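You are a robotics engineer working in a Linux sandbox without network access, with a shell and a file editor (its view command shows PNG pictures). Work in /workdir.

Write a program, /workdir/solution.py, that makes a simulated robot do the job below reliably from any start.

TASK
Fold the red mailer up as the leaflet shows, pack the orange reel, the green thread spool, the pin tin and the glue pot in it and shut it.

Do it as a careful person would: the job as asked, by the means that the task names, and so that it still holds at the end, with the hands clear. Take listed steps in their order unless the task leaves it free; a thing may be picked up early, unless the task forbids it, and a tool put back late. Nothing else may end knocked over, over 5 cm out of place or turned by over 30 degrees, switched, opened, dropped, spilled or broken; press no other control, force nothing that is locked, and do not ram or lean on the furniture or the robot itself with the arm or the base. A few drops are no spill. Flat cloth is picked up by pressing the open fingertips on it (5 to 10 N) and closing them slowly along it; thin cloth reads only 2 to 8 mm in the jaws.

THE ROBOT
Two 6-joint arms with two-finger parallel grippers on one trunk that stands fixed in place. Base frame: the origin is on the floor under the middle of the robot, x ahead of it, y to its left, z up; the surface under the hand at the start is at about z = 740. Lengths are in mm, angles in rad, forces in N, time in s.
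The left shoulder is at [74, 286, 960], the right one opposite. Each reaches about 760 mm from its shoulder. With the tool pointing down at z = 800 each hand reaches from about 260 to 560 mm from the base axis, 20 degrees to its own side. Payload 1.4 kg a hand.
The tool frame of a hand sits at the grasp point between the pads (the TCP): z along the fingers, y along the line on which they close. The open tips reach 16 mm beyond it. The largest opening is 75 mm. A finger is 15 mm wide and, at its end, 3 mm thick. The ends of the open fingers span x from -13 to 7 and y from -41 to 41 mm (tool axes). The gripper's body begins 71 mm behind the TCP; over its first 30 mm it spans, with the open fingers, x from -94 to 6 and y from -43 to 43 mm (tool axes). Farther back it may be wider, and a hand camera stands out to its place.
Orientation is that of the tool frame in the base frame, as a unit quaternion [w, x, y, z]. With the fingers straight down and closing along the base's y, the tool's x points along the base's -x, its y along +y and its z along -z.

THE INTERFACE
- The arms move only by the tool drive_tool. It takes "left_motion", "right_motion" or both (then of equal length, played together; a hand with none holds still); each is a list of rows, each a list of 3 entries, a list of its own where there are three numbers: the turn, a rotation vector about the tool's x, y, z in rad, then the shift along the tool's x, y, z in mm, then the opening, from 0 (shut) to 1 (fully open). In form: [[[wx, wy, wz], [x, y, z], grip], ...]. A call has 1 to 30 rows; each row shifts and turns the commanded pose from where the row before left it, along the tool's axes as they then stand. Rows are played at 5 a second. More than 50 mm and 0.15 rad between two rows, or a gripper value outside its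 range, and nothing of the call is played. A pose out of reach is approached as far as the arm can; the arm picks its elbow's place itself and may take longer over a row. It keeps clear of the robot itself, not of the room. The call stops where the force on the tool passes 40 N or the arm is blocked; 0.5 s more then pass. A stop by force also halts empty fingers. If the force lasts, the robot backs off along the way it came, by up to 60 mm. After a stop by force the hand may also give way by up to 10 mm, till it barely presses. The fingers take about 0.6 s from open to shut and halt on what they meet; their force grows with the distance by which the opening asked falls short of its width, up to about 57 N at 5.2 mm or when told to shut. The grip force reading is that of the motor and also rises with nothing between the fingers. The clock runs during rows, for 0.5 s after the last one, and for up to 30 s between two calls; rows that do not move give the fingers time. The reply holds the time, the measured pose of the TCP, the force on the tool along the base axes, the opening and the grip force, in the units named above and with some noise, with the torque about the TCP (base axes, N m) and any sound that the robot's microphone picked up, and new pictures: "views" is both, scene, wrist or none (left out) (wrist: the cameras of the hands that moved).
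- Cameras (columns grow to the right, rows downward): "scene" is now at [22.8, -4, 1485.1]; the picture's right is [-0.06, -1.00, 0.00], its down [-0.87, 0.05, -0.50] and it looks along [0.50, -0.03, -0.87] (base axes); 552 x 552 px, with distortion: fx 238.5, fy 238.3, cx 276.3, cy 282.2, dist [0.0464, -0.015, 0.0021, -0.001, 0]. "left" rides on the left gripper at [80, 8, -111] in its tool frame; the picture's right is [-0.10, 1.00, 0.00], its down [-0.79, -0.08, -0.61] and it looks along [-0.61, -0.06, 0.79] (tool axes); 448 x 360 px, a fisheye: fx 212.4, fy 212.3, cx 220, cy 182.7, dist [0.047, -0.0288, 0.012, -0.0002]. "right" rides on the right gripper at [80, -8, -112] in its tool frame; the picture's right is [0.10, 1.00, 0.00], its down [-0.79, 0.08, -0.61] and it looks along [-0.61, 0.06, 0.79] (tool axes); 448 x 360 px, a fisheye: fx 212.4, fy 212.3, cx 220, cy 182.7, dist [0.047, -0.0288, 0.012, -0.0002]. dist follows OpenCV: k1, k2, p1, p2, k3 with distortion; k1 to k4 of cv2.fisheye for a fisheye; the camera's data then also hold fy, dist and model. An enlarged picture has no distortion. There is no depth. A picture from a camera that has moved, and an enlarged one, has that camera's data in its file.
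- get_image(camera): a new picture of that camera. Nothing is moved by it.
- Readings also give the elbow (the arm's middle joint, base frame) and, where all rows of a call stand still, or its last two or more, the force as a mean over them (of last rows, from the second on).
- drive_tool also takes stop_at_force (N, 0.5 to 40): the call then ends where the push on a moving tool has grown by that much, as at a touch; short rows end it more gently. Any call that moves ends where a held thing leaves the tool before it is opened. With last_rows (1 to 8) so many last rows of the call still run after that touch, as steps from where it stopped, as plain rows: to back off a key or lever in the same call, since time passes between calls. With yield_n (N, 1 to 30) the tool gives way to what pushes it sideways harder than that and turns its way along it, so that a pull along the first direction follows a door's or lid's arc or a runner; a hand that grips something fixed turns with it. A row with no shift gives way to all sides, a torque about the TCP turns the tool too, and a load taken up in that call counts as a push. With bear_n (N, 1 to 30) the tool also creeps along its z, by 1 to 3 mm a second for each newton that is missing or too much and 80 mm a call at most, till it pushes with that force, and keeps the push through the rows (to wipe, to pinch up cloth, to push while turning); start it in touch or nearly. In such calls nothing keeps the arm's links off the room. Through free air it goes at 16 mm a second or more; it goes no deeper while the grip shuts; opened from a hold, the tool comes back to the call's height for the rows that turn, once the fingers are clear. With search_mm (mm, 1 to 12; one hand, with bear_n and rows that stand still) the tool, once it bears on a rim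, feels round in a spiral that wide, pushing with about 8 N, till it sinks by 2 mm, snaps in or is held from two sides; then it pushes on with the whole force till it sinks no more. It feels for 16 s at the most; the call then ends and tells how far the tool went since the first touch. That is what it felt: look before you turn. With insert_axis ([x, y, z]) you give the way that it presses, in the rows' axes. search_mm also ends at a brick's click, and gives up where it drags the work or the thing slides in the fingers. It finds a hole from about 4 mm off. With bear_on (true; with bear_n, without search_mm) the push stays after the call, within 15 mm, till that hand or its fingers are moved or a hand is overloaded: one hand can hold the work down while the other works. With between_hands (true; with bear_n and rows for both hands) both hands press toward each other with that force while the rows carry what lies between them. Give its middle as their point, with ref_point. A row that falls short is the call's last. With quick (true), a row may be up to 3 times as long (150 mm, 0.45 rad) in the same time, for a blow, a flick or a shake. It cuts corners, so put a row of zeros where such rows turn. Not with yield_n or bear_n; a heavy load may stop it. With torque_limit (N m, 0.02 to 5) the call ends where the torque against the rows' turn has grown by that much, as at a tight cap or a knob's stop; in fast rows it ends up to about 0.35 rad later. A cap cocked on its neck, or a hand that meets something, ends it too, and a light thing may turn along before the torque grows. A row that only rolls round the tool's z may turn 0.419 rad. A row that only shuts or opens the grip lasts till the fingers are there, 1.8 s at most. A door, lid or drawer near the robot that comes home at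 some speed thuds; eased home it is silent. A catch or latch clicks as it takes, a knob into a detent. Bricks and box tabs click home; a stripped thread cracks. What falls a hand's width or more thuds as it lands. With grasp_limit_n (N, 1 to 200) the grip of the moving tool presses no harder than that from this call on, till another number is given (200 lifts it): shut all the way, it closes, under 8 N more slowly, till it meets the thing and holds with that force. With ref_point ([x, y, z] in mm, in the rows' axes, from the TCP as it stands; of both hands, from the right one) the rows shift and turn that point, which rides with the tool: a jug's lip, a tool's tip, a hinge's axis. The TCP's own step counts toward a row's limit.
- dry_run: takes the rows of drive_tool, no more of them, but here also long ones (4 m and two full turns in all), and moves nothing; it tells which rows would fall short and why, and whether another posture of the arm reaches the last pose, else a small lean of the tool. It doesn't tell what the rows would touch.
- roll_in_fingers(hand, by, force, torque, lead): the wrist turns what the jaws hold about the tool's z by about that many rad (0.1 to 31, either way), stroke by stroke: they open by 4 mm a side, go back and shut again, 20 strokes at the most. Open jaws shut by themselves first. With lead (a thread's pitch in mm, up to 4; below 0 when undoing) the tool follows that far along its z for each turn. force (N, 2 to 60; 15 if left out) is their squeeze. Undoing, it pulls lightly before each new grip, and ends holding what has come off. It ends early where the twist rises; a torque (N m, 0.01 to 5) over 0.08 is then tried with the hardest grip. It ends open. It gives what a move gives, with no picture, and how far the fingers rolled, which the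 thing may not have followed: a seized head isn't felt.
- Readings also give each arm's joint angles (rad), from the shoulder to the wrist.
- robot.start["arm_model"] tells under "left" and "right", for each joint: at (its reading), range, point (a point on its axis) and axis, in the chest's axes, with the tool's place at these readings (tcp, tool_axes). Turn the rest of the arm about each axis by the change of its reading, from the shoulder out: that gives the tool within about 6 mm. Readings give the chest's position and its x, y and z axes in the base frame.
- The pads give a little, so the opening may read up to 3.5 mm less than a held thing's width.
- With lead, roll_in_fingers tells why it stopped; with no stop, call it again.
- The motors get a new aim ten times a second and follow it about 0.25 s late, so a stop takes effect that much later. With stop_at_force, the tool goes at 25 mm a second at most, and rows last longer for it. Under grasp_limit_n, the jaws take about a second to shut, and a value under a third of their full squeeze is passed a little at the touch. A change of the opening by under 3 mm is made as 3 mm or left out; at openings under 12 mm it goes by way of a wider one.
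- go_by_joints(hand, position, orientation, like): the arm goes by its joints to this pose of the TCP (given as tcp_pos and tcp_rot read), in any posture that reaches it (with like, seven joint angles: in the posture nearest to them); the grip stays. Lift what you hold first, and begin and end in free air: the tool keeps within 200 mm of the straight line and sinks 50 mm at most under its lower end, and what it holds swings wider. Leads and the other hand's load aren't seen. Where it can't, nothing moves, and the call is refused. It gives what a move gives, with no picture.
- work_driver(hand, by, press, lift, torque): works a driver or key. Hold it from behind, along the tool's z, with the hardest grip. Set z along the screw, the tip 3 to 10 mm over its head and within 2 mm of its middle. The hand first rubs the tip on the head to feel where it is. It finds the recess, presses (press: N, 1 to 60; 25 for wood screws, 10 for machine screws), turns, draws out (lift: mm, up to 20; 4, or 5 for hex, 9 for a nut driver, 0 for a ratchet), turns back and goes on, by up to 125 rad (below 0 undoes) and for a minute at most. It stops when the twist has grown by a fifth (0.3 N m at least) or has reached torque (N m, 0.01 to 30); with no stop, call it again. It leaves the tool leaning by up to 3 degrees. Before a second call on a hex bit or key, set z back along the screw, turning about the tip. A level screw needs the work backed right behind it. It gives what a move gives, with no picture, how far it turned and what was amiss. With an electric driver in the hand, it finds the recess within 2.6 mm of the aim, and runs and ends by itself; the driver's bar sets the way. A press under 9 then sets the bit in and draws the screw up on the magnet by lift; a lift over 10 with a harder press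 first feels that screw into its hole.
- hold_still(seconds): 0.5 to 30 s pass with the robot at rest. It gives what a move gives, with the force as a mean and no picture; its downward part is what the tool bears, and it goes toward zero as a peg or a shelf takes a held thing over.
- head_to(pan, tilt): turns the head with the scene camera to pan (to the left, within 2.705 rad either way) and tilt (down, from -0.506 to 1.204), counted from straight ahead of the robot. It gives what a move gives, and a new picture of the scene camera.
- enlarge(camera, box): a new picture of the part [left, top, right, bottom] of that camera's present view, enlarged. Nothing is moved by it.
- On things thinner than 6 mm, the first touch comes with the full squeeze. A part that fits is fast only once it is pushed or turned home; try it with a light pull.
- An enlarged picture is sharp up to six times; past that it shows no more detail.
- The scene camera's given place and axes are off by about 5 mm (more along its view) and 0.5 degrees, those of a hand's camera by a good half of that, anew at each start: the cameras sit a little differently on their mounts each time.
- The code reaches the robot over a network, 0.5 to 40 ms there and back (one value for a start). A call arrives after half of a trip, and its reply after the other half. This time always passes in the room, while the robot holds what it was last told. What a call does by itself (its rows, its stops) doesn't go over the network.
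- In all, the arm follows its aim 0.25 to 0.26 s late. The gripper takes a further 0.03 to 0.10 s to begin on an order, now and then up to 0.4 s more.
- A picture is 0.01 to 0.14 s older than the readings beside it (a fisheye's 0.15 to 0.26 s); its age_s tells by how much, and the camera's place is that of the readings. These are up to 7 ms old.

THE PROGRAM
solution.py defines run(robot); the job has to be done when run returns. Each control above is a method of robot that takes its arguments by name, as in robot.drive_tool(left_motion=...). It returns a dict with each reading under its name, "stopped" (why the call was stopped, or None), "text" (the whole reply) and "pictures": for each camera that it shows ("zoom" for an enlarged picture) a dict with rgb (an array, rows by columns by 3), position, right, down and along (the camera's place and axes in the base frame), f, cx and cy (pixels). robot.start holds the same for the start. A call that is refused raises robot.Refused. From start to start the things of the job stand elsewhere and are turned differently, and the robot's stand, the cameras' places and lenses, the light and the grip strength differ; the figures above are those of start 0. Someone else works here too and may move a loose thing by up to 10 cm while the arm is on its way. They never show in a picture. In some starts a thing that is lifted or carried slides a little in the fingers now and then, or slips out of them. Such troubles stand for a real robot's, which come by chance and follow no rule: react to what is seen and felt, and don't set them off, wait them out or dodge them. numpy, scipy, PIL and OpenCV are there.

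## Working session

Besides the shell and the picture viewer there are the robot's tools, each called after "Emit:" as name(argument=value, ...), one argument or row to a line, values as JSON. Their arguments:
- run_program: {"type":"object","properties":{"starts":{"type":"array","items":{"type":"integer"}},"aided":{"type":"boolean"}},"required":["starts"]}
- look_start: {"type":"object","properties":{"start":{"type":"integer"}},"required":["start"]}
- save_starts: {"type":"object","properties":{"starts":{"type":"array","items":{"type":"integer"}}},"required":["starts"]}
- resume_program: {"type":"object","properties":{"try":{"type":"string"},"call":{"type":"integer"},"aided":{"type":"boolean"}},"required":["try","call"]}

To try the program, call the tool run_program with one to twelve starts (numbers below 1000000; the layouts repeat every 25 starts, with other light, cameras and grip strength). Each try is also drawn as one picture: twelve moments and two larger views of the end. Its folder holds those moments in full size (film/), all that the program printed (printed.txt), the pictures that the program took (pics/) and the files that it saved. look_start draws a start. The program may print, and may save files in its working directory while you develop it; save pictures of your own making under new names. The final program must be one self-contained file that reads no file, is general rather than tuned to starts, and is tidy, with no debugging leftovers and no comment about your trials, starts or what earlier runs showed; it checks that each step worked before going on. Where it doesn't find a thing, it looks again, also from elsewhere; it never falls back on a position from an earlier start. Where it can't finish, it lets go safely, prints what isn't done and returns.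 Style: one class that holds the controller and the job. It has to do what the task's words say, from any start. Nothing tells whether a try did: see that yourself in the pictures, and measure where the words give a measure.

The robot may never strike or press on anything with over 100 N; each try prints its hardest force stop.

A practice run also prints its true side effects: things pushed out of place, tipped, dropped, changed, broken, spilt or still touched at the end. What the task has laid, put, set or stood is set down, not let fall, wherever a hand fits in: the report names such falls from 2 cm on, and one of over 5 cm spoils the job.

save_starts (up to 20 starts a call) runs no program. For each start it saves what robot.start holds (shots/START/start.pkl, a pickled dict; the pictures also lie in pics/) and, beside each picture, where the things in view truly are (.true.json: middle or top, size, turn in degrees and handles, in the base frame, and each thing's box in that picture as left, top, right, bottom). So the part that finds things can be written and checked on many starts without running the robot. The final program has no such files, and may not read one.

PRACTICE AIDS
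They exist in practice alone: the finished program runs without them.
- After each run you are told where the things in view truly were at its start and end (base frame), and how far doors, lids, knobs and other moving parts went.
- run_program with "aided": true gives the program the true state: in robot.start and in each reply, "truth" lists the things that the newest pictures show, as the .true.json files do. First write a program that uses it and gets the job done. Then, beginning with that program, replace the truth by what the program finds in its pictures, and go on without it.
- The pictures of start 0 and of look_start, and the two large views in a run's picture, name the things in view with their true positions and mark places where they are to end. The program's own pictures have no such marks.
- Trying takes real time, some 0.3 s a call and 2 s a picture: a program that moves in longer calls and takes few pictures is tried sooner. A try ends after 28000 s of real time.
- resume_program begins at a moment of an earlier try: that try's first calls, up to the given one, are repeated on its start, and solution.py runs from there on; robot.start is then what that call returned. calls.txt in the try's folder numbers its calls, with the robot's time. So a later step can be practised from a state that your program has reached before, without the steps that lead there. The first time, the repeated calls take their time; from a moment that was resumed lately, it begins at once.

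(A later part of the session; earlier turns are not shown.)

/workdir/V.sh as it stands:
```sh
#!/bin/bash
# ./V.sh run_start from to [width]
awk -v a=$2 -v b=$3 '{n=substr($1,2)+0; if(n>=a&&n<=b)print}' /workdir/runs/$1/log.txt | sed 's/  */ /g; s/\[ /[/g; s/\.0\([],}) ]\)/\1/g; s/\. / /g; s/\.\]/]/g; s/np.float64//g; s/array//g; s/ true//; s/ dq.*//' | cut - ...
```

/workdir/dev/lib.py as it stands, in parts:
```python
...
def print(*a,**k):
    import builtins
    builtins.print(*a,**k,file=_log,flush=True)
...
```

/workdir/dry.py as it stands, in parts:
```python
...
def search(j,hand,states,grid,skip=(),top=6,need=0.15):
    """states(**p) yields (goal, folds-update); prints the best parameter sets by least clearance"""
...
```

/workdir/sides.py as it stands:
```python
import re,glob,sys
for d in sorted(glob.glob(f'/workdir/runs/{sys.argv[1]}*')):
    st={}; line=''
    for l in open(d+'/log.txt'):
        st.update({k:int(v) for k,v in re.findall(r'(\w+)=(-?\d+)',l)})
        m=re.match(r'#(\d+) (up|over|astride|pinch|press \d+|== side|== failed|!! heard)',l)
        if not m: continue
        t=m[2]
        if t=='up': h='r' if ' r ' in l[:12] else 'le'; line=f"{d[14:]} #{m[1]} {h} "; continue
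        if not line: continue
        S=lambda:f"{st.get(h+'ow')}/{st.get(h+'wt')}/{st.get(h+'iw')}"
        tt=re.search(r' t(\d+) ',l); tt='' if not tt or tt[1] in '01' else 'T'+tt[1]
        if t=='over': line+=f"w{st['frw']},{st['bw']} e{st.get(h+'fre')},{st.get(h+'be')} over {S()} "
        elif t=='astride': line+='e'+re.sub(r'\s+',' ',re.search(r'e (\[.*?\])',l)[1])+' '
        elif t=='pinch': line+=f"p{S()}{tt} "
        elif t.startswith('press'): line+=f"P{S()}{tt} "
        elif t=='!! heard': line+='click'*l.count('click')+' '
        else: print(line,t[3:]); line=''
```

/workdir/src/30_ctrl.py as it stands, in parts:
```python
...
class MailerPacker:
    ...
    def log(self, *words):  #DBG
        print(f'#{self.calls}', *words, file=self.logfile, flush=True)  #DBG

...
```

View /workdir/runs/079_start106/film.png

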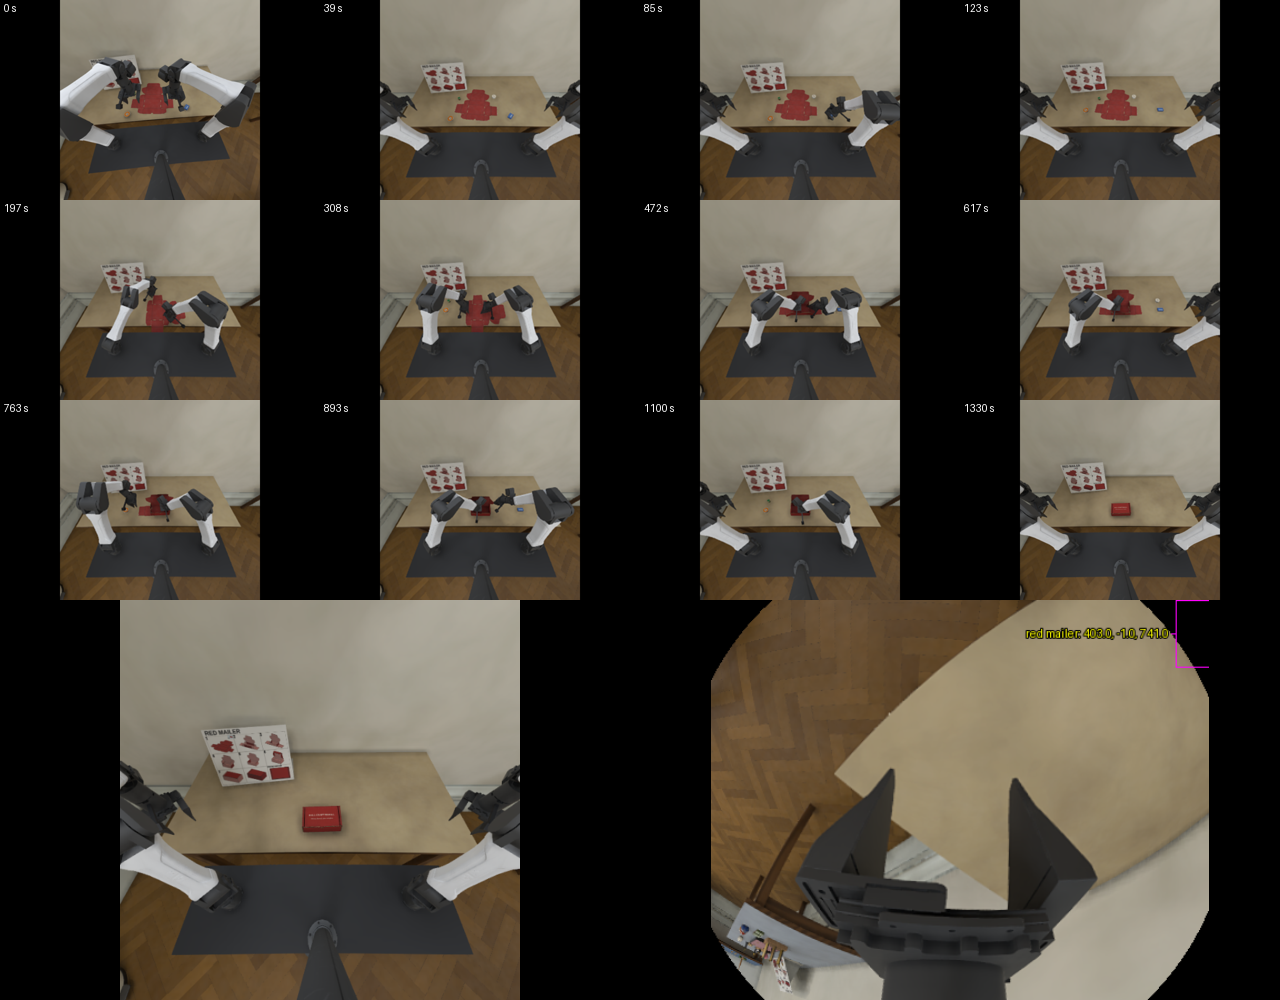

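```bash
cd /workdir; python3 sides.py 079 | sed 's/ over [0-9/]*//; s/ e\[[^]]*\]//' | cut -c1-200; grep -c astray runs/079*/log.txt | tr '\n' ' '; for s in 101 102 106 109 111 116 117 121; do grep "== shut" -B4 runs/079_start$s/log.txt | grep "survey" | cut -c1-250 | tail -1; done
```

```text
079_start101 #472 r w91,84 e90,90 p90/82/83 p89/76/95 p90/69/106 p90/70/110 p90/69/111 p90/70/110 p90/69/111 p90/76/104 clickclick p90/80/101T3 P90/80/100 P90/82/98 P90/88/92  side
079_start101 #548 le w90,88 e90,90 p90/85/78 p90/75/95 p90/70/103 p90/77/103T2 p90/79/101 clickclick p90/80/101 P90/80/99 P90/83/97 P90/89/91  side
079_start102 #385 r w90,88 e90,90 p90/84/80 p90/76/92 p90/70/103 p90/77/104 clickclick p90/80/101 P90/80/99 P90/82/98 P90/90/91  side
079_start102 #454 le w90,88 e90,90 p89/86/80 p90/72/99 p90/70/105 p90/78/102T2 clickclick p90/80/100T2 P90/80/99 P90/81/99 P90/89/91  side
079_start105 #386 r w89,65 e89,84None/8/8 pNone/8/8 pNone/8/8 pNone/8/8 pNone/8/8T3 pNone/8/8 pNone/8/8 pNone/8/8T2 pNone/8/8 pNone/8/8T2 pNone/8/8 pNone/8/8 pNone/8/8 pNone/8/8 pNone/8/8  failed
079_start106 #386 r w91,86 e90,90 p89/87/78 p90/73/97 p90/70/106 clickclick p90/80/100T2 P90/80/99 P90/80/99 P90/90/91  side
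079_start106 #450 le w90,88 e90,90 p89/87/78 p90/73/98 p90/70/105 clickclick p90/81/99T2 P90/81/98 P90/83/96 P90/92/89  side
079_start109 #416 r w90,85 e90,90 p90/91/70 p90/79/88 p90/72/100 p90/69/106 p90/69/106 p90/69/107 p90/69/107 p90/69/107 p90/68/112T2 p90/74/106 p90/78/102T3 p90/79/101 clickclick p90/80/100T3 P90/80/9
079_start109 #501 le w90,88 e90,90 p90/92/69 p89/77/93 p90/69/105 p90/69/108 p90/79/101 clickclick p90/80/101 P90/80/99 P90/80/99 P90/88/92  side
079_start111 #432 r w91,85 e90,90 p90/82/82 p90/73/98 p90/69/106 p90/69/110 p90/73/107 p90/74/106 p90/79/101 clickclick p90/80/101 P90/80/100 P90/82/98 P90/89/91  side
079_start111 #506 le w90,88 e90,90 p89/86/78 p89/77/93 p90/70/104 p90/77/104T2 p90/78/102 p90/78/102 clickclick p90/81/99T2 P90/81/98 P90/81/98 P90/90/91  side
079_start116 #354 r w92,84 e90,90 p90/86/77 p90/75/94 p90/70/105 p90/70/110 p90/69/110 p90/69/110 p90/78/102T2 p90/79/101 clickclick p90/81/99 P90/81/98 P90/82/98 P90/90/90  side
079_start116 #432 le w91,88 e90,90 p90/82/83 p90/73/97 p90/69/107 p90/75/105T3 p90/78/102 clickclick p90/80/101 P90/81/98 P90/86/95 P90/90/90  side
079_start117 #373 r w92,86 e90,90 p90/83/82 p89/75/96 p90/69/107 p90/69/111T2 p90/69/111 p90/74/107 p90/78/103T2 clickclick p90/79/101 P90/80/100 P90/80/99 P90/89/91  side
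079_start117 #450 le w91,88 e90,90 p90/84/80 p90/74/96 p90/69/105 p90/74/106T2 clickclick p90/80/101 P90/80/99 P90/80/99 P90/90/90  side
079_start118 #378 r w92,86 e90,90 p89/86/78 p90/73/98 p90/69/106 p90/69/111 p90/72/108 clickclick p90/80/101 P90/80/99 P90/82/97 P90/90/90  side
079_start118 #448 le w91,88 e90,90 p89/88/77 p89/77/93 p90/69/106 p90/69/111 p90/76/105 p90/76/105  failed
079_start121 #368 r w91,88 e89,84 p5/4/15 p5/4/15 p5/4/15 p5/4/15 p5/4/15T3 p5/4/15 p5/4/15T3 p5/4/15 p5/4/15T3 p5/4/15 p5/4/15T3 p5/4/15 p5/4/15T3 p5/4/15  failed
079_start121 #457 r w90,86 e90,90 p90/87/76 p90/75/94 p90/70/103 p90/69/107 p90/73/107 p90/76/105 clickclick p90/79/101T2 P90/79/100 P90/82/97 P90/90/90  side
079_start121 #533 le w90,88 e90,90 p90/86/78 p90/75/94 p90/70/103 p90/70/110 p90/68/112 p90/78/103 clickclick p90/80/101T2 P90/80/99 P90/80/99 P90/89/92  side
runs/079_start101/log.txt:0 runs/079_start102/log.txt:0 runs/079_start105/log.txt:0 runs/079_start106/log.txt:0 runs/079_start109/log.txt:0 runs/079_start111/log.txt:0 runs/079_start114/log.txt:1 runs/079_start116/log.txt:1 runs/079_start117/log.txt:0 runs/079_start118/log.txt:1 runs/079_start121/log.txt:0 runs/079_start123/log.txt:0 #810 survey [410.6 -10.3 -87.2] {'lid': 115, 'flap': 90} 229 0.89 0.04 | true [411.0, -9.0] -87.0 t0 rwt=87 rbe=90 row=90 riw=92 rliw=92 rfre=90 li=91 bw=91 tfl=88 frw=89
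#714 survey [403.1  -2.4 -88.3] {'lid': 108, 'flap': 90} 236 0.95 0.042 | true [404.0, -3.0] -88.0 t0 rwt=88 rbe=90 row=90 riw=91 rliw=93 rfre=90 li=91 bw=91 tfl=88 frw=89
#746 survey [404.   -4.  -88.8] {'lid': 86, 'flap': 91} 284 0.91 0.036 | true [403.0, -1.0] -88.0 t0 rwt=89 rbe=90 row=90 riw=90 rliw=94 rfre=90 li=91 bw=91 tfl=88 frw=89
#761 survey [410.4  -1.4 -88.6] {'lid': 89, 'flap': 91} 223 0.85 0.061 | true [412.0, 2.0] -89.0 t0 rwt=89 rbe=90 row=90 riw=90 rliw=93 rfre=90 li=91 bw=91 tfl=88 frw=89
#809 survey [405.  -10.7 -87.8] {'lid': 118, 'flap': 90} 232 0.93 0.056 | true [404.0, -8.0] -87.0 t0 rwt=88 rbe=90 row=90 riw=91 rliw=93 rfre=90 li=91 bw=91 tfl=88 frw=89
#708 survey [407.4 -16.6 -89.8] {'lid': 117, 'flap': 90} 210 0.84 0.065 | true [410.0, -12.0] -90.0 t0 rwt=89 rbe=90 row=90 riw=90 rliw=92 rfre=90 li=91 bw=91 tfl=88 frw=89
#711 survey [413.3 -10.8 -86.2] {'lid': 106, 'flap': 90} 224 0.91 0.036 | true [412.0, -8.0] -85.0 t0 rwt=88 rbe=90 row=90 riw=91 rliw=93 rfre=90 li=91 bw=91 tfl=88 frw=89
#798 survey [410.9  -2.4 -87.6] {'lid': 117, 'flap': 90} 222 0.9 0.043 | true [409.0, 0.0] -87.0 t0 rwt=89 rbe=90 row=90 riw=90 rliw=93 rfre=90 li=91 bw=91 tfl=88 frw=89
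```

```bash
cd /workdir && grep -n "==" runs/079_start105/log.txt | cut -c1-120 | head -20; ./V.sh 079_start105 225 386 190 | grep -v "margin"
```

```text
12:#45 == cal | true [426.0, 31.0] -86.0 t0 
43:#101 == lane | true [426.0, 31.0] -86.0 t0 
65:#171 == flap | true [403.0, 25.0] -179.0 t0 tfl=36
93:#234 == walls | true [409.0, 43.0] -178.0 t0 
116:#305 == ears1 | true [410.0, -2.0] -90.0 t0 lefre=-15
131:#353 == ears | true [411.0, -3.0] -90.0 t0 
164:#432 == failed | true [441.0, 0.0] -98.0 t0 
167:#436 == SETBACK the mailer has moved
168:#437 == | true [441.0, 0.0] -98.0 t0 frw=72 rfre=89 lefre=88 bw=71 rbe=84 li=2 lebe=82 rliw=44
170:#443 == failed | true [441.0, 0.0] -98.0 t0 
173:#447 == SETBACK the mailer has moved
174:#448 == | true [441.0, 0.0] -98.0 t0 frw=72 rfre=89 lefre=88 bw=71 rbe=84 li=2 lebe=82 rliw=44
176:#454 == failed | true [441.0, 0.0] -98.0 t0 
179:#458 == SETBACK the mailer has moved
180:#459 == | true [441.0, 0.0] -98.0 t0 frw=72 rfre=89 lefre=88 bw=71 rbe=84 li=2 lebe=82 rliw=44
182:#465 == failed | true [441.0, 0.0] -98.0 t0 
#225 crush 159| [411, 33] -177 t0 bw=144 tfl=28 li=3 frw=89 rbe=-16 lebe=-16 r [-0.5 13.9 18 ] e [-0.5 5 10.2] F [2.5 5.3 18 ] w 0
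#226 crush 161| [411, 33] -177 t0 bw=145 tfl=28 li=3 frw=89 rbe=-18 lebe=-18 r [0.1 14.2 16.8] e [0.1 5.3 8.9] F [3.7 4.6 20 ] w 0
#227 crush 162| [411, 33] -177 t0 bw=146 tfl=28 li=3 frw=89 rbe=-21 lebe=-21 r [1 13.7 15.9] e [1 4.9 8.1] F [2.9 3.6 20.3] w 0
#228 crush 163| [411, 33] -177 t0 bw=147 tfl=28 li=3 frw=89 rbe=-24 lebe=-24 r [0.5 13.4 15.5] e [0.5 4.6 7.7] F [1.8 3.3 23 ] w 0.0
#233 survey [409.7 49.4 -178.5] {'back': 87, 'front': 97, ('front ear', 1): -12, ('front ear', -1): 11, ('back ear', 1): -14, ('back ear', -1): -18} 237 0.75 0.049 | [409, 43] -178 t0 
#234 survey [409.7 49.3 -178.5] {'back': 87, 'front': 97, ('front ear', 1): -12, ('front ear', -1): 11, ('back ear', 1): -14, ('back ear', -1): -18} 235 0.76 0.05 | [409, 43] -178 t0 
#234 == walls | [409, 43] -178 t0 
#235 survey [409.7 49.3 -178.5] {'back': 87} 237 0.77 0.05 | [409, 43] -178 t0 
#238 survey [409.9 49.5 -178.2] {} 189 0.7 0.043 | [409, 43] -178 t0 frw=88 li=3 rfre=-15 lefre=-15 bw=86 tfl=28
#240 gripped l [2.3 -53.6 28.5] e [2.4 2.6 -1.5] F [0.1 0.4 5.1] w 2.0
#241 | [409, 44] -178 t0 frw=89 rfre=-15 lefre=-15 bw=86 li=3 rbe=-8 lebe=-8
#246 survey [411 9.3 -109.6] {'back': 85} 258 0.9 0.035 | [410, 8] -110 t0 lefre=-15
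#250 survey [411.1 9.3 -109.6] {} 166 0.91 0.037 | [410, 8] -110 t0 frw=89 li=3 lefre=-15 rfre=-15 bw=83 tfl=28
#252 gripped l [0.9 -56.4 29.8] e [0.9 0.2 -0.2] F [0.2 2.2 4.5] w 2.0
#253 | [411, 8] -109 t0 frw=90 rfre=-15 lefre=-15 bw=83 li=3 rbe=-8 lebe=-8
#258 survey [410.9 -1.3 -89.9] {'back': 82} 256 0.9 0.031 | [410, -2] -90 t0 rfre=-15 lefre=-15
#261 survey [410.9 -1.3 -89.9] {} 209 0.93 0.038 | [410, -2] -90 t0 frw=89 lefre=-15 li=3 bw=81 tfl=28 lebe=-8 rfre=-15
#264 hold l [-29.8 -1.6 0.5] e [0.2 -11.6 -2.5] F [1.1 -2.1 21.7] w 0
#265 survey [411.2 -1.4 -90 ] {} 230 0.95 0.031 | [410, -3] -90 t0 frw=89 bw=81 lefre=-15 lebe=-8 li=3 rfre=-15
#280 ear r [57.9 45.1 21.6] e [0.6 4.1 5.2] F [3.3 -4.3 4.6] w 0.0
#281 | [410, -3] -90 t0 rbe=161 frw=89 bw=73 lefre=-15 rfre=-15 lebe=-8
#282 left| [410, -3] -90 t0 frw=89 bw=73 lefre=-15 lebe=-8 rbe=84 li=3 r [218.3 32.3 79.7] e [0.3 -1.7 -0.3] F [-2.9 0.4 -4.5] w 0.0
#297 ear r [58.1 -41 17.2] e [0.9 -8.1 -0.9] F [1 6.4 -5.2] w 0.0
#298 | [410, -2] -90 t0 rfre=165 frw=82 bw=73 rbe=84 lefre=-15 lebe=-8
#299 left| [410, -2] -90 t0 frw=82 bw=73 lefre=-15 lebe=-8 rfre=89 rbe=84 r [217.8 -37.2 80.7] e [-0.2 -3.3 0.7] F [-4.8 -4.8 3.6] w 0.0
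#305 survey [411.8 -1.1 -90.1] {'back': 75} 276 0.93 0.031 | [410, -2] -90 t0 lefre=-15
#305 gauge front 83 0.67
#305 gauge ('front ear', 1) 89.5 0.62
#305 gauge ('back ear', 1) 85 0.29
#305 == ears1 | [410, -2] -90 t0 lefre=-15
#306 survey [411.8 -1.1 -90.1] {'back': 75} 273 0.92 0.032 | [410, -2] -90 t0 lefre=-15
#309 survey [411.8 -1.2 -90.1] {} 217 0.91 0.038 | [410, -2] -90 t0 frw=82 rfre=89 rbe=84 li=3 bw=73 lefre=-15 tfl=28
#312 hold r [30.6 -0.3 0.7] e [0.6 -10.3 -2.3] F [-0.7 -2.1 24.5] w 0
#313 survey [411.7 -1 -90.1] {} 228 0.92 0.033 | [410, -2] -90 t0 frw=82 rfre=89 bw=73 rbe=84 li=3 lefre=-15
#328 ear l [-57.1 45.9 23.7] e [0.2 7.3 8 ] F [-3.4 -4.7 4.7] w 0
#329 | [411, -2] -90 t0 lebe=159 frw=82 rfre=89 bw=72 rbe=84 lefre=-15
#330 left| [411, -2] -90 t0 frw=82 rfre=89 bw=72 rbe=84 lebe=83 li=3 l [-217.2 37.7 81.6] e [0.8 3.8 1.6] F [2.6 -0.1 -4.6] w 0.0
#345 ear l [-57.6 -41.5 17.5] e [0.3 -3.9 1.1] F [-0.6 6.2 -4.6] w 0.0
#346 | [411, -2] -90 t0 lefre=165 frw=81 rfre=89 bw=72 rbe=84 lebe=82
#347 left| [411, -2] -90 t0 frw=81 rfre=89 bw=72 rbe=84 lefre=89 lebe=82 l [-215.5 -32.5 80.6] e [2.5 1.4 0.6] F [4.6 -3.9 1.5] w 0.0
#353 survey [412.2 -1.4 -90 ] {'back': 73} 303 0.97 0.03 | [411, -3] -90 t0 
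#353 gauge front 83 0.67
#353 gauge ('front ear', -1) 89.5 0.58
#353 gauge ('back ear', -1) 83.5 0.24
#353 == ears | [411, -3] -90 t0 
#354 survey [412 -1.5 -90 ] {'back': 73} 299 0.98 0.031 | [411, -3] -90 t0 
#357 survey [412 -1.5 -90 ] {} 245 0.98 0.035 | [411, -3] -90 t0 lefre=89 frw=81 lebe=82 li=3 bw=72 rfre=89 tfl=28
#360 hold l [-33.3 -0.5 0.5] e [2.7 -10.5 -2.5] F [-1.2 -1.7 23.1] w 0
#361 survey [412.3 -1.6 -90 ] {} 258 0.98 0.029 | [411, -3] -90 t0 lefre=89 frw=81 lebe=82 bw=72 rfre=89 li=3 rbe=84
#368 back| [416, 1] -86 t0 rliw=84 lefre=89 frw=81 lebe=82 rbe=84 bw=70 li=3 rfre=89 r [82.9 54.5 97.3] e [6 -6.9 -3.1] F [1.8 -7.7 0.7] w 0
#369 back| [416, 1] -86 t0 lefre=89 frw=81 lebe=82 bw=64 rfre=89 rbe=84 r [199.9 -6.5 99.5] e [-0.1 -6.5 -0.5] F [-0.8 7.2 -1.6] w 0.0
#372 front| [416, 0] -86 t0 rfre=89 lefre=89 frw=92 lebe=82 bw=65 rbe=84 r [62.3 -48.8 53.6] e [-2.7 9.2 8.6] F [1.6 -6.5 2.3] w 0
#373 front| [416, 0] -86 t0 lefre=89 frw=89 lebe=82 bw=65 rfre=89 rbe=84 li=2 r [129.3 -99.1 69.3] e [-0.7 -4.1 -0.7] F [-4.8 2.5 -3.6] w 0.0
#380 pry 16 56.7| [416, 0] -86 t0 riw=8 lefre=89 rwt=8 frw=89 lebe=82 bw=65 rfre=89 r [213.5 0.5 17.6] e [-0.3 0.5 3.9] F [11.4 2.2 -2 ] w 25.0
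#381 pry 55 41.8| [416, 0] -86 t0 lefre=89 frw=89 lebe=82 bw=65 rfre=89 rbe=84 r [182.8 -5.9 36.4] e [-25.2 -5.9 7.3] F [-0.5 -0.3 -2.7] w 24.2
#383 | [416, 0] -86 t0 lefre=89 frw=89 lebe=82 bw=65 rfre=89
#386 up r [88.2 -9.5 93 ] e [-2.1 -4.5 3 ] F [2.6 -2.6 3.6] w 66.3
```

```bash
cd /workdir && for s in 101 102 105 106 109 111 116 117 118 121; do grep -A1 "alone" runs/079_start$s/log.txt | tail -1 | sed "s/('front ear', //g; s/  */ /g" | cut -c1-170; done; for s in 079_start101 079_start105 079_start118 076_start20 076_start3 076_start8; do grep "crush.* r \[" runs/$s/log.txt | tail -1 | sed 's/  */ /g' | cut -c1-170; done;  ./V.sh 079_start105 196 224 190 | grep -v "margin"
```

```text
#234 survey [ 400.6 7.9 -175.3] {1): -43, -1): -43} 239 0.99 0.019 | true [401.0, 8.0] -176.0 t0 frw=151 rfre=-43 lefre=-43
#210 survey [401.8 15.2 175.9] {1): -36, -1): -37} 239 0.99 0.014 | true [401.0, 14.0] 176.0 t0 frw=149 rfre=-35 lefre=-35
#211 survey [407.3 12.6 179.9] {1): -33, -1): -34} 227 0.96 0.014 | true [406.0, 11.0] 180.0 t0 frw=148 rfre=-31 lefre=-31
#211 survey [393.6 19.5 179.3] {1): -43, -1): -41} 231 0.97 0.015 | true [393.0, 21.0] 180.0 t0 frw=151 rfre=-42 lefre=-42
#241 survey [398. 13.2 179.9] {1): -39, -1): -39} 239 0.99 0.016 | true [397.0, 12.0] 180.0 t0 frw=149 rfre=-37 lefre=-37
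#256 survey [ 398.3 15.2 -175.3] {1): -44, -1): -43} 224 0.97 0.016 | true [397.0, 16.0] -175.0 t0 frw=151 rfre=-44 lefre=-44
#179 survey [ 395.5 22.3 -178.6] {1): -52, -1): -46} 235 1.0 0.016 | true [396.0, 23.0] -179.0 t0 frw=154 rfre=-51 lefre=-51
#198 survey [392.8 15. 178.5] {1): -56, -1): -50} 236 0.99 0.017 | true [392.0, 16.0] 179.0 t0 frw=154 rfre=-56 lefre=-56
#204 survey [411.2 17.5 178.1] {1): -14, -1): -52} 229 0.95 0.014 | true [410.0, 17.0] 178.0 t0 frw=157 rfre=-63 lefre=-63
#193 survey [ 399.1 16.3 -176.1] {1): -40, -1): -40} 231 0.98 0.016 | true [399.0, 16.0] -176.0 t0 frw=150 rfre=-39 lefre=-39
#251 crush 163| true [401.0, 27.0] -169.0 t0 bw=145 tfl=31 frw=90 rbe=-18 lebe=-18 r [-3.5 17.1 14. ] e [-3.5 8.2 6.2] F [ 1.2 3.4 22.9] w 0.0 dq [ -20 -115 -57 49 -172 2
#228 crush 163| true [411.0, 33.0] -177.0 t0 bw=147 tfl=28 li=3 frw=89 rbe=-24 lebe=-24 r [ 0.5 13.4 15.5] e [0.5 4.6 7.7] F [ 1.8 3.3 23. ] w 0.0
#221 crush 158| true [412.0, 28.0] 178.0 t0 bw=149 tfl=24 frw=92 lebe=-28 rbe=-28 r [ 0.7 21.9 16.2] e [ 0.7 13. 8.3] F [ 2.5 5.9 24.7] w 0.0 dq [ -24 -139 -42 41 -175 18
#202 crush 159| true [405.0, 16.0] 179.0 t0 bw=158 li=-5 frw=74 tfl=22 lebe=-61 rbe=-61 r [-0.2 7.8 20.7] e [-0.2 -1.1 12.9] F [ 0.9 2.7 22.1] w 0.0 dq [ -14 -121 -64 16 
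#271 crush 164| true [410.0, 27.0] -178.0 t0 bw=162 li=-13 frw=78 tfl=17 rbe=-75 lebe=-75 rfre=-29 r [ 3.2 3.3 17.1] e [ 3.2 -5.5 9.3] F [ 0.9 2.3 23.6] w 0.0 dq [ -2 -12
#267 crush 160| true [403.0, 14.0] -175.0 t0 bw=161 li=-9 frw=73 tfl=32 rbe=-70 lebe=-70 r [ 2.2 8.8 19.6] e [ 2.2 -0. 11.7] F [ 1.4 2.9 22.8] w 0.0 dq [ -14 -129 -41 22 
#196 pry 58 53.7| [404, 25] -179 t0 frw=58 l [21.4 -85.2 47.4] e [-3.6 6.7 1.4] F [0.3 -5.1 -3.8] w 24.6
#200 pressed l [25.7 -22.5 25.9] e [0.7 -6.6 2.3] F [3.5 -6.6 14.5] w 0.0
#201 | [404, 25] -179 t0 frw=144 rfre=-19 lefre=-19
#204 crush 155| [406, 11] 180 t0 frw=147 rfre=-25 lefre=-25 l [22.1 -7.6 24.8] e [-2.9 1.2 16.9] F [0.9 -2.6 8.2] w 0
#205 crush 157| [406, 11] 180 t0 frw=148 rfre=-26 lefre=-26 l [22.7 -7.7 23.1] e [-2.3 1.2 15.2] F [1.2 -3 9.8] w 0
#206 crush 157| [406, 11] 180 t0 frw=148 rfre=-27 lefre=-27 l [22.7 -7.6 22.6] e [-2.3 1.3 14.8] F [1.1 -2.8 12.7] w 0
#207 crush 159| [406, 11] 180 t0 frw=149 rfre=-28 lefre=-28 l [23.1 -7.4 21.2] e [-1.9 1.4 13.4] F [1 -2 13.4] w 0
#208 crush 159| [406, 11] 180 t0 frw=149 rfre=-30 lefre=-30 l [23.1 -7.9 20.5] e [-1.9 1 12.6] F [0.7 -1.6 15.1] w 0
#209 crush 160| [406, 11] 180 t0 frw=150 rfre=-32 lefre=-32 l [23.5 -7.7 19.4] e [-1.5 1.2 11.5] F [0.6 -1.3 18.4] w 0
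#210 alone l [23.3 -16.3 18.5] e [-1.7 -1.8 -2.2] F [-2.9 -0.9 9.8] w 0.0
#211 survey [407.3 12.6 179.9] {('front ear', 1): -33, ('front ear', -1): -34} 227 0.96 0.014 | [406, 11] 180 t0 frw=148 rfre=-31 lefre=-31
#222 | [407, 15] -178 t0 bw=136 li=2 frw=89 rbe=-3 tfl=28 lebe=-3
#223 crush 157| [411, 33] -177 t0 bw=141 li=3 tfl=28 frw=89 rbe=-9 lebe=-9 r [-0.2 14.5 19.6] e [-0.2 5.6 11.8] F [5.2 6.9 15.6] w 0
#224 crush 159| [411, 33] -177 t0 bw=143 tfl=28 li=3 frw=89 rbe=-13 lebe=-13 r [0.2 14.4 18.3] e [0.2 5.5 10.5] F [4.1 6.9 17.2] w 0
```

```bash
cd /workdir && cat > pry.py <<'EOF'
import re,glob,sys
for d in sorted(sum([glob.glob(f'/workdir/runs/{a}*') for a in sys.argv[1:]],[])):
    last=-9; line=''
    for l in open(d+'/log.txt'):
        m=re.match(r'#(\d+) pry (-?\d+) ([\d.]+)',l)
        if not m: continue
        st={k:int(v) for k,v in re.findall(r'(\w+)=(-?\d+)',l)}
        h=re.search(r' ([lr]) \[\s*(\S+)\s+(\S+)',l); x,y=float(h[2]),float(h[3])
        if abs(x)>100: k='r' if x>0 else 'le'; t=f"{st.get(k+'ow',0)+st.get(k+'wt',0)+st.get(k+'iw',0)}"; kind='side'
        elif y>100: t=f"{st.get('tfl',0)+st.get('li',0)}"; kind='flap'
        else: t=f"{st.get('frw',0)}"; kind='front'
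        F=[float(v) for v in re.search(r'F \[(.*?)\]',l)[1].split()]
        if int(m[1])!=last+1:
            if line: print(line)
            line=f"{d[14:].replace('_start','.')} #{m[1]} {kind} "
        line+=f"{m[2]}/{float(m[3]):.0f}({t},{max(abs(F[0]),abs(F[1])):.0f}N) "; last=int(m[1])
    if line: print(line)
EOF
python3 pry.py 079 | sort -k3,3 -s | cut -c1-170
```

```text
079.101 #161 flap 10/48(9,15N) 17/48(14,15N) 116/35(3,1N) 
079.101 #171 flap 11/48(12,15N) 20/48(20,14N) 26/49(27,14N) 37/49(38,12N) 62/44(63,6N) 
079.102 #168 flap 11/51(10,16N) 21/51(20,16N) 29/50(27,13N) 33/51(31,12N) 38/51(37,11N) 44/51(43,11N) 
079.105 #153 flap 10/50(10,16N) 18/51(17,15N) 118/37(2,2N) 
079.105 #163 flap 12/50(13,16N) 21/50(22,15N) 33/50(34,13N) 49/48(52,10N) 
079.106 #153 flap 8/49(8,17N) 15/50(14,14N) 110/34(2,2N) 
079.106 #163 flap 9/49(12,14N) 16/49(18,16N) 24/49(26,15N) 33/49(34,14N) 43/47(47,10N) 
079.109 #155 flap 9/50(9,17N) 19/50(19,15N) 121/38(3,3N) 
079.109 #165 flap 15/50(18,15N) 32/50(36,9N) 47/50(51,6N) 
079.111 #190 flap 12/49(11,16N) 115/34(0,0N) 
079.111 #199 flap 10/49(10,15N) 19/49(18,15N) 25/50(24,14N) 35/50(34,13N) 47/51(48,10N) 
079.116 #121 flap 11/49(10,15N) 19/49(18,14N) 114/38(2,1N) 
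079.116 #131 flap 13/48(15,15N) 23/49(24,14N) 37/48(38,13N) 71/39(72,6N) 
079.117 #140 flap 9/49(9,15N) 18/50(17,15N) 111/35(3,1N) 
079.117 #150 flap 12/48(15,15N) 22/49(24,15N) 32/48(34,14N) 50/47(53,9N) 
079.118 #156 flap 10/50(12,16N) 22/50(24,15N) 36/51(37,13N) 52/51(53,10N) 
079.121 #135 flap 10/50(9,17N) 15/50(16,16N) 122/37(2,0N) 
079.121 #145 flap 11/49(13,16N) 20/50(23,16N) 30/50(32,14N) 74/37(77,6N) 
079.123 #175 flap 11/49(11,16N) 122/39(0,0N) 
079.123 #184 flap 10/49(10,16N) 118/32(2,2N) 
079.123 #193 flap 13/48(16,17N) 30/49(32,16N) 49/48(52,8N) 
079.101 #207 front 12/54(11,15N) 109/54(0,1N) 
079.101 #216 front 13/54(12,15N) 24/55(23,15N) 36/56(35,14N) 49/56(48,12N) 
079.102 #191 front 11/55(10,14N) 20/55(19,14N) 26/55(24,15N) 35/56(34,13N) 44/56(43,12N) 
079.105 #184 front 13/54(11,14N) 26/54(23,13N) 103/51(5,0N) 
079.105 #194 front 20/52(22,14N) 38/53(39,10N) 58/54(58,5N) 
079.106 #185 front 14/55(12,15N) 31/54(14,7N) 96/52(6,1N) 
079.106 #195 front 22/53(24,14N) 43/54(45,8N) 
079.109 #213 front 12/54(11,13N) 21/54(19,14N) 102/48(4,1N) 
079.109 #223 front 14/52(16,14N) 25/52(26,14N) 38/52(39,11N) 49/53(50,11N) 
079.111 #221 front 14/55(13,16N) 109/55(0,1N) 
079.111 #230 front 14/55(13,16N) 106/54(4,1N) 
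079.111 #239 front 19/53(21,15N) 39/54(40,9N) 63/55(65,5N) 
079.116 #152 front 13/54(11,13N) 22/54(20,14N) 101/50(5,2N) 
079.116 #162 front 17/53(19,13N) 36/54(37,8N) 55/54(56,6N) 
079.117 #171 front 12/57(10,14N) 22/57(20,16N) 101/49(5,1N) 
079.117 #181 front 16/56(18,15N) 32/57(34,11N) 48/56(50,7N) 
079.118 #177 front 12/55(11,14N) 23/56(23,15N) 106/46(5,0N) 
079.118 #187 front 18/53(21,14N) 34/54(37,9N) 51/54(53,6N) 
079.121 #166 front 12/54(11,13N) 22/54(20,15N) 104/50(3,0N) 
079.121 #176 front 12/53(14,15N) 26/53(26,14N) 41/52(44,11N) 
079.123 #213 front 15/55(14,15N) 85/48(3,1N) 
079.101 #465 side 16/54(14,10N) 32/57(28,7N) 44/59(37,6N) 
079.101 #541 side 15/55(16,10N) 32/58(29,7N) 48/59(43,6N) 
079.102 #378 side 17/56(16,10N) 33/57(29,6N) 48/60(42,5N) 
079.102 #447 side 14/54(12,11N) 32/54(31,9N) 50/54(48,4N) 
079.105 #380 side 16/57(16,11N) 55/42(0,0N) 
079.106 #379 side 12/55(12,11N) 27/55(26,10N) 43/56(41,6N) 
079.106 #443 side 16/57(16,12N) 32/58(31,7N) 50/58(49,5N) 
079.109 #409 side 18/55(18,11N) 36/58(31,7N) 54/61(51,5N) 
079.109 #494 side 16/54(13,10N) 34/57(30,7N) 50/57(46,5N) 
079.111 #425 side 14/54(10,10N) 27/55(26,10N) 41/56(39,9N) 
079.111 #499 side 13/56(11,10N) 29/56(28,9N) 45/56(45,6N) 
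079.116 #347 side 17/55(16,10N) 35/58(30,7N) 49/60(42,6N) 
079.116 #425 side 15/55(16,11N) 32/57(29,7N) 46/60(41,6N) 
079.117 #366 side 15/54(14,12N) 31/56(28,8N) 44/59(39,7N) 
079.117 #443 side 13/57(9,10N) 25/57(24,10N) 40/58(39,10N) 
079.118 #372 side 20/55(20,10N) 41/56(39,6N) 
079.118 #441 side 17/56(16,11N) 34/57(30,7N) 48/59(44,6N) 
079.121 #361 side 15/56(14,10N) 31/58(28,7N) 43/60(37,5N) 
079.121 #451 side 18/53(22,10N) 41/53(40,4N) 
079.121 #526 side 13/55(12,10N) 30/54(29,11N) 48/54(49,5N) 
```

```bash
cd /workdir && ./V.sh 079_start123 213 301 210 | grep -v "margin\|crush"; ./V.sh 079_start123 46 110 150 | grep -v "spot"
```

```text
#213 pry 15 54.9| [402, 29] -179 t0 frw=14 l [21.3 -109.6 15.8] e [-3.7 2.2 2.1] F [-0.1 -15.1 -5.1] w 24.7
#214 pry 85 47.5| [402, 29] -179 t0 frw=3 l [18.8 -60.3 49.4] e [-6.2 46.2 21.2] F [-1 -0.1 -1.6] w 23.4
#219 pressed l [27.4 -25.2 3.3] e [2.4 -9.3 -20.3] F [3.4 -2.7 9.3] w 0
#220 | [402, 29] -179 t0 frw=3
#224 alone l [27.9 -23.4 3 ] e [2.9 -9 -17.7] F [-1 1.5 5.9] w 0
#225 survey [402.1 27.9 -179.3] {('front ear', 1): -46, ('front ear', -1): -72} 156 0.99 0.015 | [402, 29] -179 t0 frw=3
#236 | [399, 94] 167 t5 bw=69 frw=5 li=3 leliw=2
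#242 survey [399.5 109.3 161.8] {'back': 47, 'front': 40, ('front ear', 1): -14, ('front ear', -1): -17, ('back ear', 1): 4, ('back ear', -1): -41} 195 0.85 0.019 | [400, 111] 162 t0 frw=5
#243 survey [399.5 109.4 161.8] {'back': 47, 'front': 41, ('front ear', 1): -12, ('front ear', -1): -16, ('back ear', 1): 4, ('back ear', -1): -41} 195 0.83 0.022 | [400, 111] 162 t0 frw=5
#243 == failed | [400, 111] 162 t0 frw=5
#246 survey [468.7 224.5 132.1] {} 126 0.6 0.041 | [474, 230] 132 t1 leliw=2 bw=41 tfl=25
#247 survey [469.4 224.7 131.8] {} 131 0.53 0.044 | [474, 230] 132 t1 leliw=2 bw=42 tfl=25
#247 == SETBACK the mailer has moved
#248 == | [474, 230] 132 t1 leliw=2 bw=42 tfl=25
#253 survey [474.1 228.6 131.5] {'back': 44, 'front': 5, ('front ear', 1): 1, ('front ear', -1): -2, ('back ear', 1): 5, ('back ear', -1): -43} 250 0.91 0.034 | [474, 231] 132 t0 frw=5 bw=43 tfl=25
#253 == failed | [474, 231] 132 t0 frw=5 bw=43 tfl=25
#254 survey [474.1 228.5 131.5] {} 255 0.93 0.034 | [474, 231] 132 t0 frw=5 bw=43 tfl=25
#254 cage [[0, -109], [-103, 119]] 10 10 0.10290423337202736 [400 30 180]
#257 survey [481.3 238.5 129.1] {} 29 0.62 0.003 | [471, 229] 131 t18 frw=5 bw=27
#257 == SETBACK the mailer has moved
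#258 == | [470, 227] 131 t24 frw=5 bw=27
#267 survey [473.1 228.8 130.9] {'back': 1, 'front': 41, ('front ear', 1): 1, ('front ear', -1): -2, ('back ear', 1): 2, ('back ear', -1): 1} 136 0.82 0.012 | [469, 226] 131 t27 frw=5 bw=28
#267 == failed | [469, 226] 131 t27 frw=5 bw=28
#270 survey [472.3 229.3 130.9] {} 102 0.84 0.012 | [468, 226] 131 t29 tfl=25 bw=29
#278 pressed l [26.6 23.9 3.2] e [10.7 -1.1 -20.4] F [1.2 0.6 7.3] w 0
#279 | [473, 231] 131 t0 tfl=25 frw=5
#283 alone l [24.6 28.1 3 ] e [10.2 3.1 -17.7] F [-1.5 -1 5.4] w 0
#284 survey [480.7 233.8 131 ] {('front ear', 1): -47, ('front ear', -1): -50} 56 0.56 0.035 | [473, 231] 131 t0 bw=10 frw=5 tfl=25
#295 | [473, 231] 131 t0 bw=10 tfl=25
#301 survey [472.6 228.5 130.6] {'back': 13, 'front': 73, ('front ear', 1): -1, ('front ear', -1): -21, ('back ear', 1): -2, ('back ear', -1): -1} 213 0.83 0.023 | [472, 231] 131 t0 frw=5 bw=11
#301 == failed | [472, 231] 131 t0 frw=5 bw=11
#46 table edge 225 y -750 745.0
#46 lane ((-400.95696301114106), 330)
#54 aside orange reel {'heading': 60, 'turned': 60, 'tilt': 30, 'past': 4, 'width': 54, 'ease': (25)} [410 360 740] 0
#57 hand sees 0.87 [-1.9 2.3 0 ]
#60 pick l [-463.8 55.2 7 ] e [-0.9 -1.8 -0.3] F [1.7 -0 3.5] w 74.9
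#61 width 0 42.7
#61 == SETBACK the grip missed the orange reel
#62 == | [438, -148] -71 t0 
#66 == failed | [438, -148] -71 t0 
#67 table edge 220 y -750 745.0
#67 lane ((-400.95696301114106), 330)
#73 aside glue pot {'heading': 0, 'turned': 0, 'tilt': 40, 'past': 4, 'width': 44, 'ease': (25)} [560 -425 740] 0
#76 hand sees 0.96 [3.7 1.2 0 ]
#79 pick r [180 187.7 5.1] e [-4.5 -3.1 -3.6] F [-1.5 -1.7 3.3] w 74.9
#80 width 42.4 57.1
#83 set [559, -423, 753] r [300.9 28.8 7.4] e [-0.9 -1.6 -0.6] F [-0.2 1.1 3.9] w 42.4
#89 aside orange reel {'heading': -75, 'turned': 285, 'tilt': 30, 'past': 4, 'width': 54, 'ease': (25)} [410 360 740] 0
#92 hand sees 0.75 [5.3 -1 0 ]
#95 pick l [-388.5 -21 7 ] e [-1 0.9 0 ] F [-0.9 1 2.4] w 74.9
#96 width 52 57.2
#99 set [407, 357, 750] l [-490.7 140.1 9.5] e [-0.9 -0.7 1.5] F [0.5 0.9 3.7] w 52.0
#105 aside green thread spool {'heading': -15, 'turned': 345, 'tilt': 30, 'past': 4, 'width': 34, 'ease': (25)} [515 350 740] 0
#108 hand sees 0.72 [0.5 3.2 0 ]
```

```bash
cd /workdir && ./V.sh 079_start114 100 215 170 | grep -v "margin"; ./V.sh 079_start111 105 190 170 | grep  "cage\|survey\|SETB"
```

```text
#101 spot pin tin 0.87 (([515.1, -414 ]), 'err', ([3.1, -1 ]), 6)
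#102 spot orange reel 0.83 (([507.4, 219.5]), 'err', ([1.4, 0.5]), '')
#102 aside orange reel {'heading': -15, 'turned': 345, 'tilt': 30, 'past': 4, 'width': 54, 'ease': (25)} [515 360 740] 0
#105 hand sees 0.85 [2.3 -0.6 0 ]
#108 pick l [-270.5 154.3 7.2] e [-3.1 -1.6 -1.4] F [-1.6 -0.1 3 ] w 75.1
#109 width 52.2 57.2
#112 set [514, 359, 748] l [-410.4 177.8 7.9] e [-1.2 -0.3 -0.1] F [0 0.3 3.7] w 52.2
#117 spot orange reel 0.83 (([514.3, 359.3]), 'err', ([0.3, 0.3]), '')
#117 == lane | [386, -66] -84 t0 
#118 survey [386.9 -66.2 -83.7] {} 270 1 0.023 | [386, -66] -84 t0 
#118 cage [[-148, -63], [83, 227]] 13 14 0.19082289886447934 [396 27 -172.6]
#121 survey [386.8 -66.3 -83.6] {} 195 1 0.021 | [386, -66] -84 t0 
#138 | [390, 25] -170 t0 
#143 survey [391.2 24.2 -169.6] {} 223 0.99 0.014 | [390, 24] -170 t0 
#143 cage [[0, -109], [-103, 119]] 3 3 0.2056837412406234 [400 30 -180]
#146 survey [391.1 24 -169.6] {} 178 0.97 0.012 | [390, 24] -170 t0 
#153 | [389, 18] -173 t0 
#158 survey [389 16.5 -173.3] {} 224 0.98 0.014 | [388, 17] -174 t0 
#158 cage [[-148, -63], [83, 227]] 1 2 0.16001992940075296 [389 16.5 -173.3]
#158 == SETBACK the blank does not come into place
#159 == | [388, 17] -174 t0 
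#160 survey [388.9 16.7 -173.4] {'flap': 2} 222 0.99 0.014 | [388, 17] -174 t0 
#160 == failed | [388, 17] -174 t0 
#161 survey [388.9 16.7 -173.4] {} 223 0.99 0.015 | [388, 17] -174 t0 
#161 cage [[0, -109], [-103, 119]] 2 2 0.21457584519628853 [400 30 -180]
#164 survey [388.9 16.5 -173.3] {} 188 0.97 0.013 | [388, 17] -174 t0 
#170 | [388, 17] -174 t0 
#175 survey [389.3 16.5 -173.5] {} 227 0.99 0.014 | [389, 16] -174 t0 
#175 cage [[-148, -63], [83, 227]] 1 2 0.1592268662892384 [389.3 16.5 -173.5]
#175 == SETBACK the blank does not come into place
#176 == | [389, 16] -174 t0 
#177 survey [389.2 16.5 -173.4] {'flap': 2} 224 0.99 0.014 | [389, 16] -174 t0 
#177 == failed | [389, 16] -174 t0 
#178 survey [389.2 16.5 -173.5] {} 225 0.99 0.015 | [389, 16] -174 t0 
#178 cage [[0, -109], [-103, 119]] 2 2 0.2147739328437468 [400 30 -180]
#181 survey [389.1 16.4 -173.4] {} 193 0.97 0.013 | [389, 16] -174 t0 
#187 | [389, 16] -174 t0 
#192 survey [389.8 16 -173.6] {} 225 1 0.014 | [389, 16] -174 t0 
#192 cage [[-148, -63], [83, 227]] 1 2 0.15868988611696608 [389.8 16 -173.6]
#192 == SETBACK the blank does not come into place
#193 == | [389, 16] -174 t0 
#194 survey [389.6 16.1 -173.6] {'flap': 2} 224 0.99 0.015 | [389, 16] -174 t0 
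#194 == failed | [389, 16] -174 t0 
#195 survey [389.7 16.1 -173.6] {} 224 0.99 0.015 | [389, 16] -174 t0 
#195 cage [[0, -109], [-103, 119]] 2 2 0.21508688473344081 [400 30 -180]
#198 survey [389.5 15.9 -173.5] {} 188 0.96 0.013 | [389, 16] -174 t0 
#204 | [390, 16] -174 t0 
#209 survey [390.5 15.7 -173.8] {} 224 0.99 0.015 | [390, 16] -174 t0 
#209 cage [[-148, -63], [83, 227]] 1 2 0.15793359748804847 [390.5 15.7 -173.8]
#209 == SETBACK the blank does not come into place
#210 == | [390, 16] -174 t0 
#211 survey [390.4 15.8 -173.8] {'flap': 2} 224 0.99 0.014 | [390, 16] -174 t0 
#211 == failed | [390, 16] -174 t0 
#107 survey [396.1 -145.5 -80.7] {} 181 1 0.021 | [396, -145] -81 t0 
#130 survey [375.2 5.1 -169.9] {} 216 1 0.013 | [375, 6] -170 t0 
#130 cage [[0, -109], [-103, 119]] 3 3 0.2065092153033504 [400 30 -180]
#133 survey [375.2 5.2 -170 ] {} 163 0.95 0.012 | [375, 6] -170 t0 
#145 survey [375.2 5.1 -169.9] {} 216 1 0.013 | [375, 6] -170 t0 
#145 cage [[-148, -63], [148, 63]] 0 3 1 [400 30 -180]
#145 == SETBACK the blank does not come into place
#147 survey [375.2 5.2 -170 ] {'flap': 1} 216 1 0.015 | [375, 6] -170 t0 
#148 survey [375.2 5.2 -170 ] {} 215 1 0.015 | [375, 6] -170 t0 
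#148 cage [[0, -109], [-103, 119]] 3 3 0.20658565458199532 [400 30 -180]
#151 survey [375.2 5.3 -170 ] {} 165 0.95 0.013 | [375, 6] -170 t0 
#163 survey [374.2 6.5 -169.5] {} 218 1 0.013 | [373, 7] -169 t0 
#163 cage [[-148, -63], [83, 227]] 3 3 0.12799495265284036 [400 30 -180]
#166 survey [374.2 6.6 -169.5] {} 187 0.97 0.013 | [373, 7] -169 t0 
#178 survey [394.2 28.8 -178.3] {} 233 1 0.015 | [393, 29] -178 t0 
#181 survey [394.5 28.9 -178.3] {} 143 1 0.013 | [393, 29] -178 t0 
```

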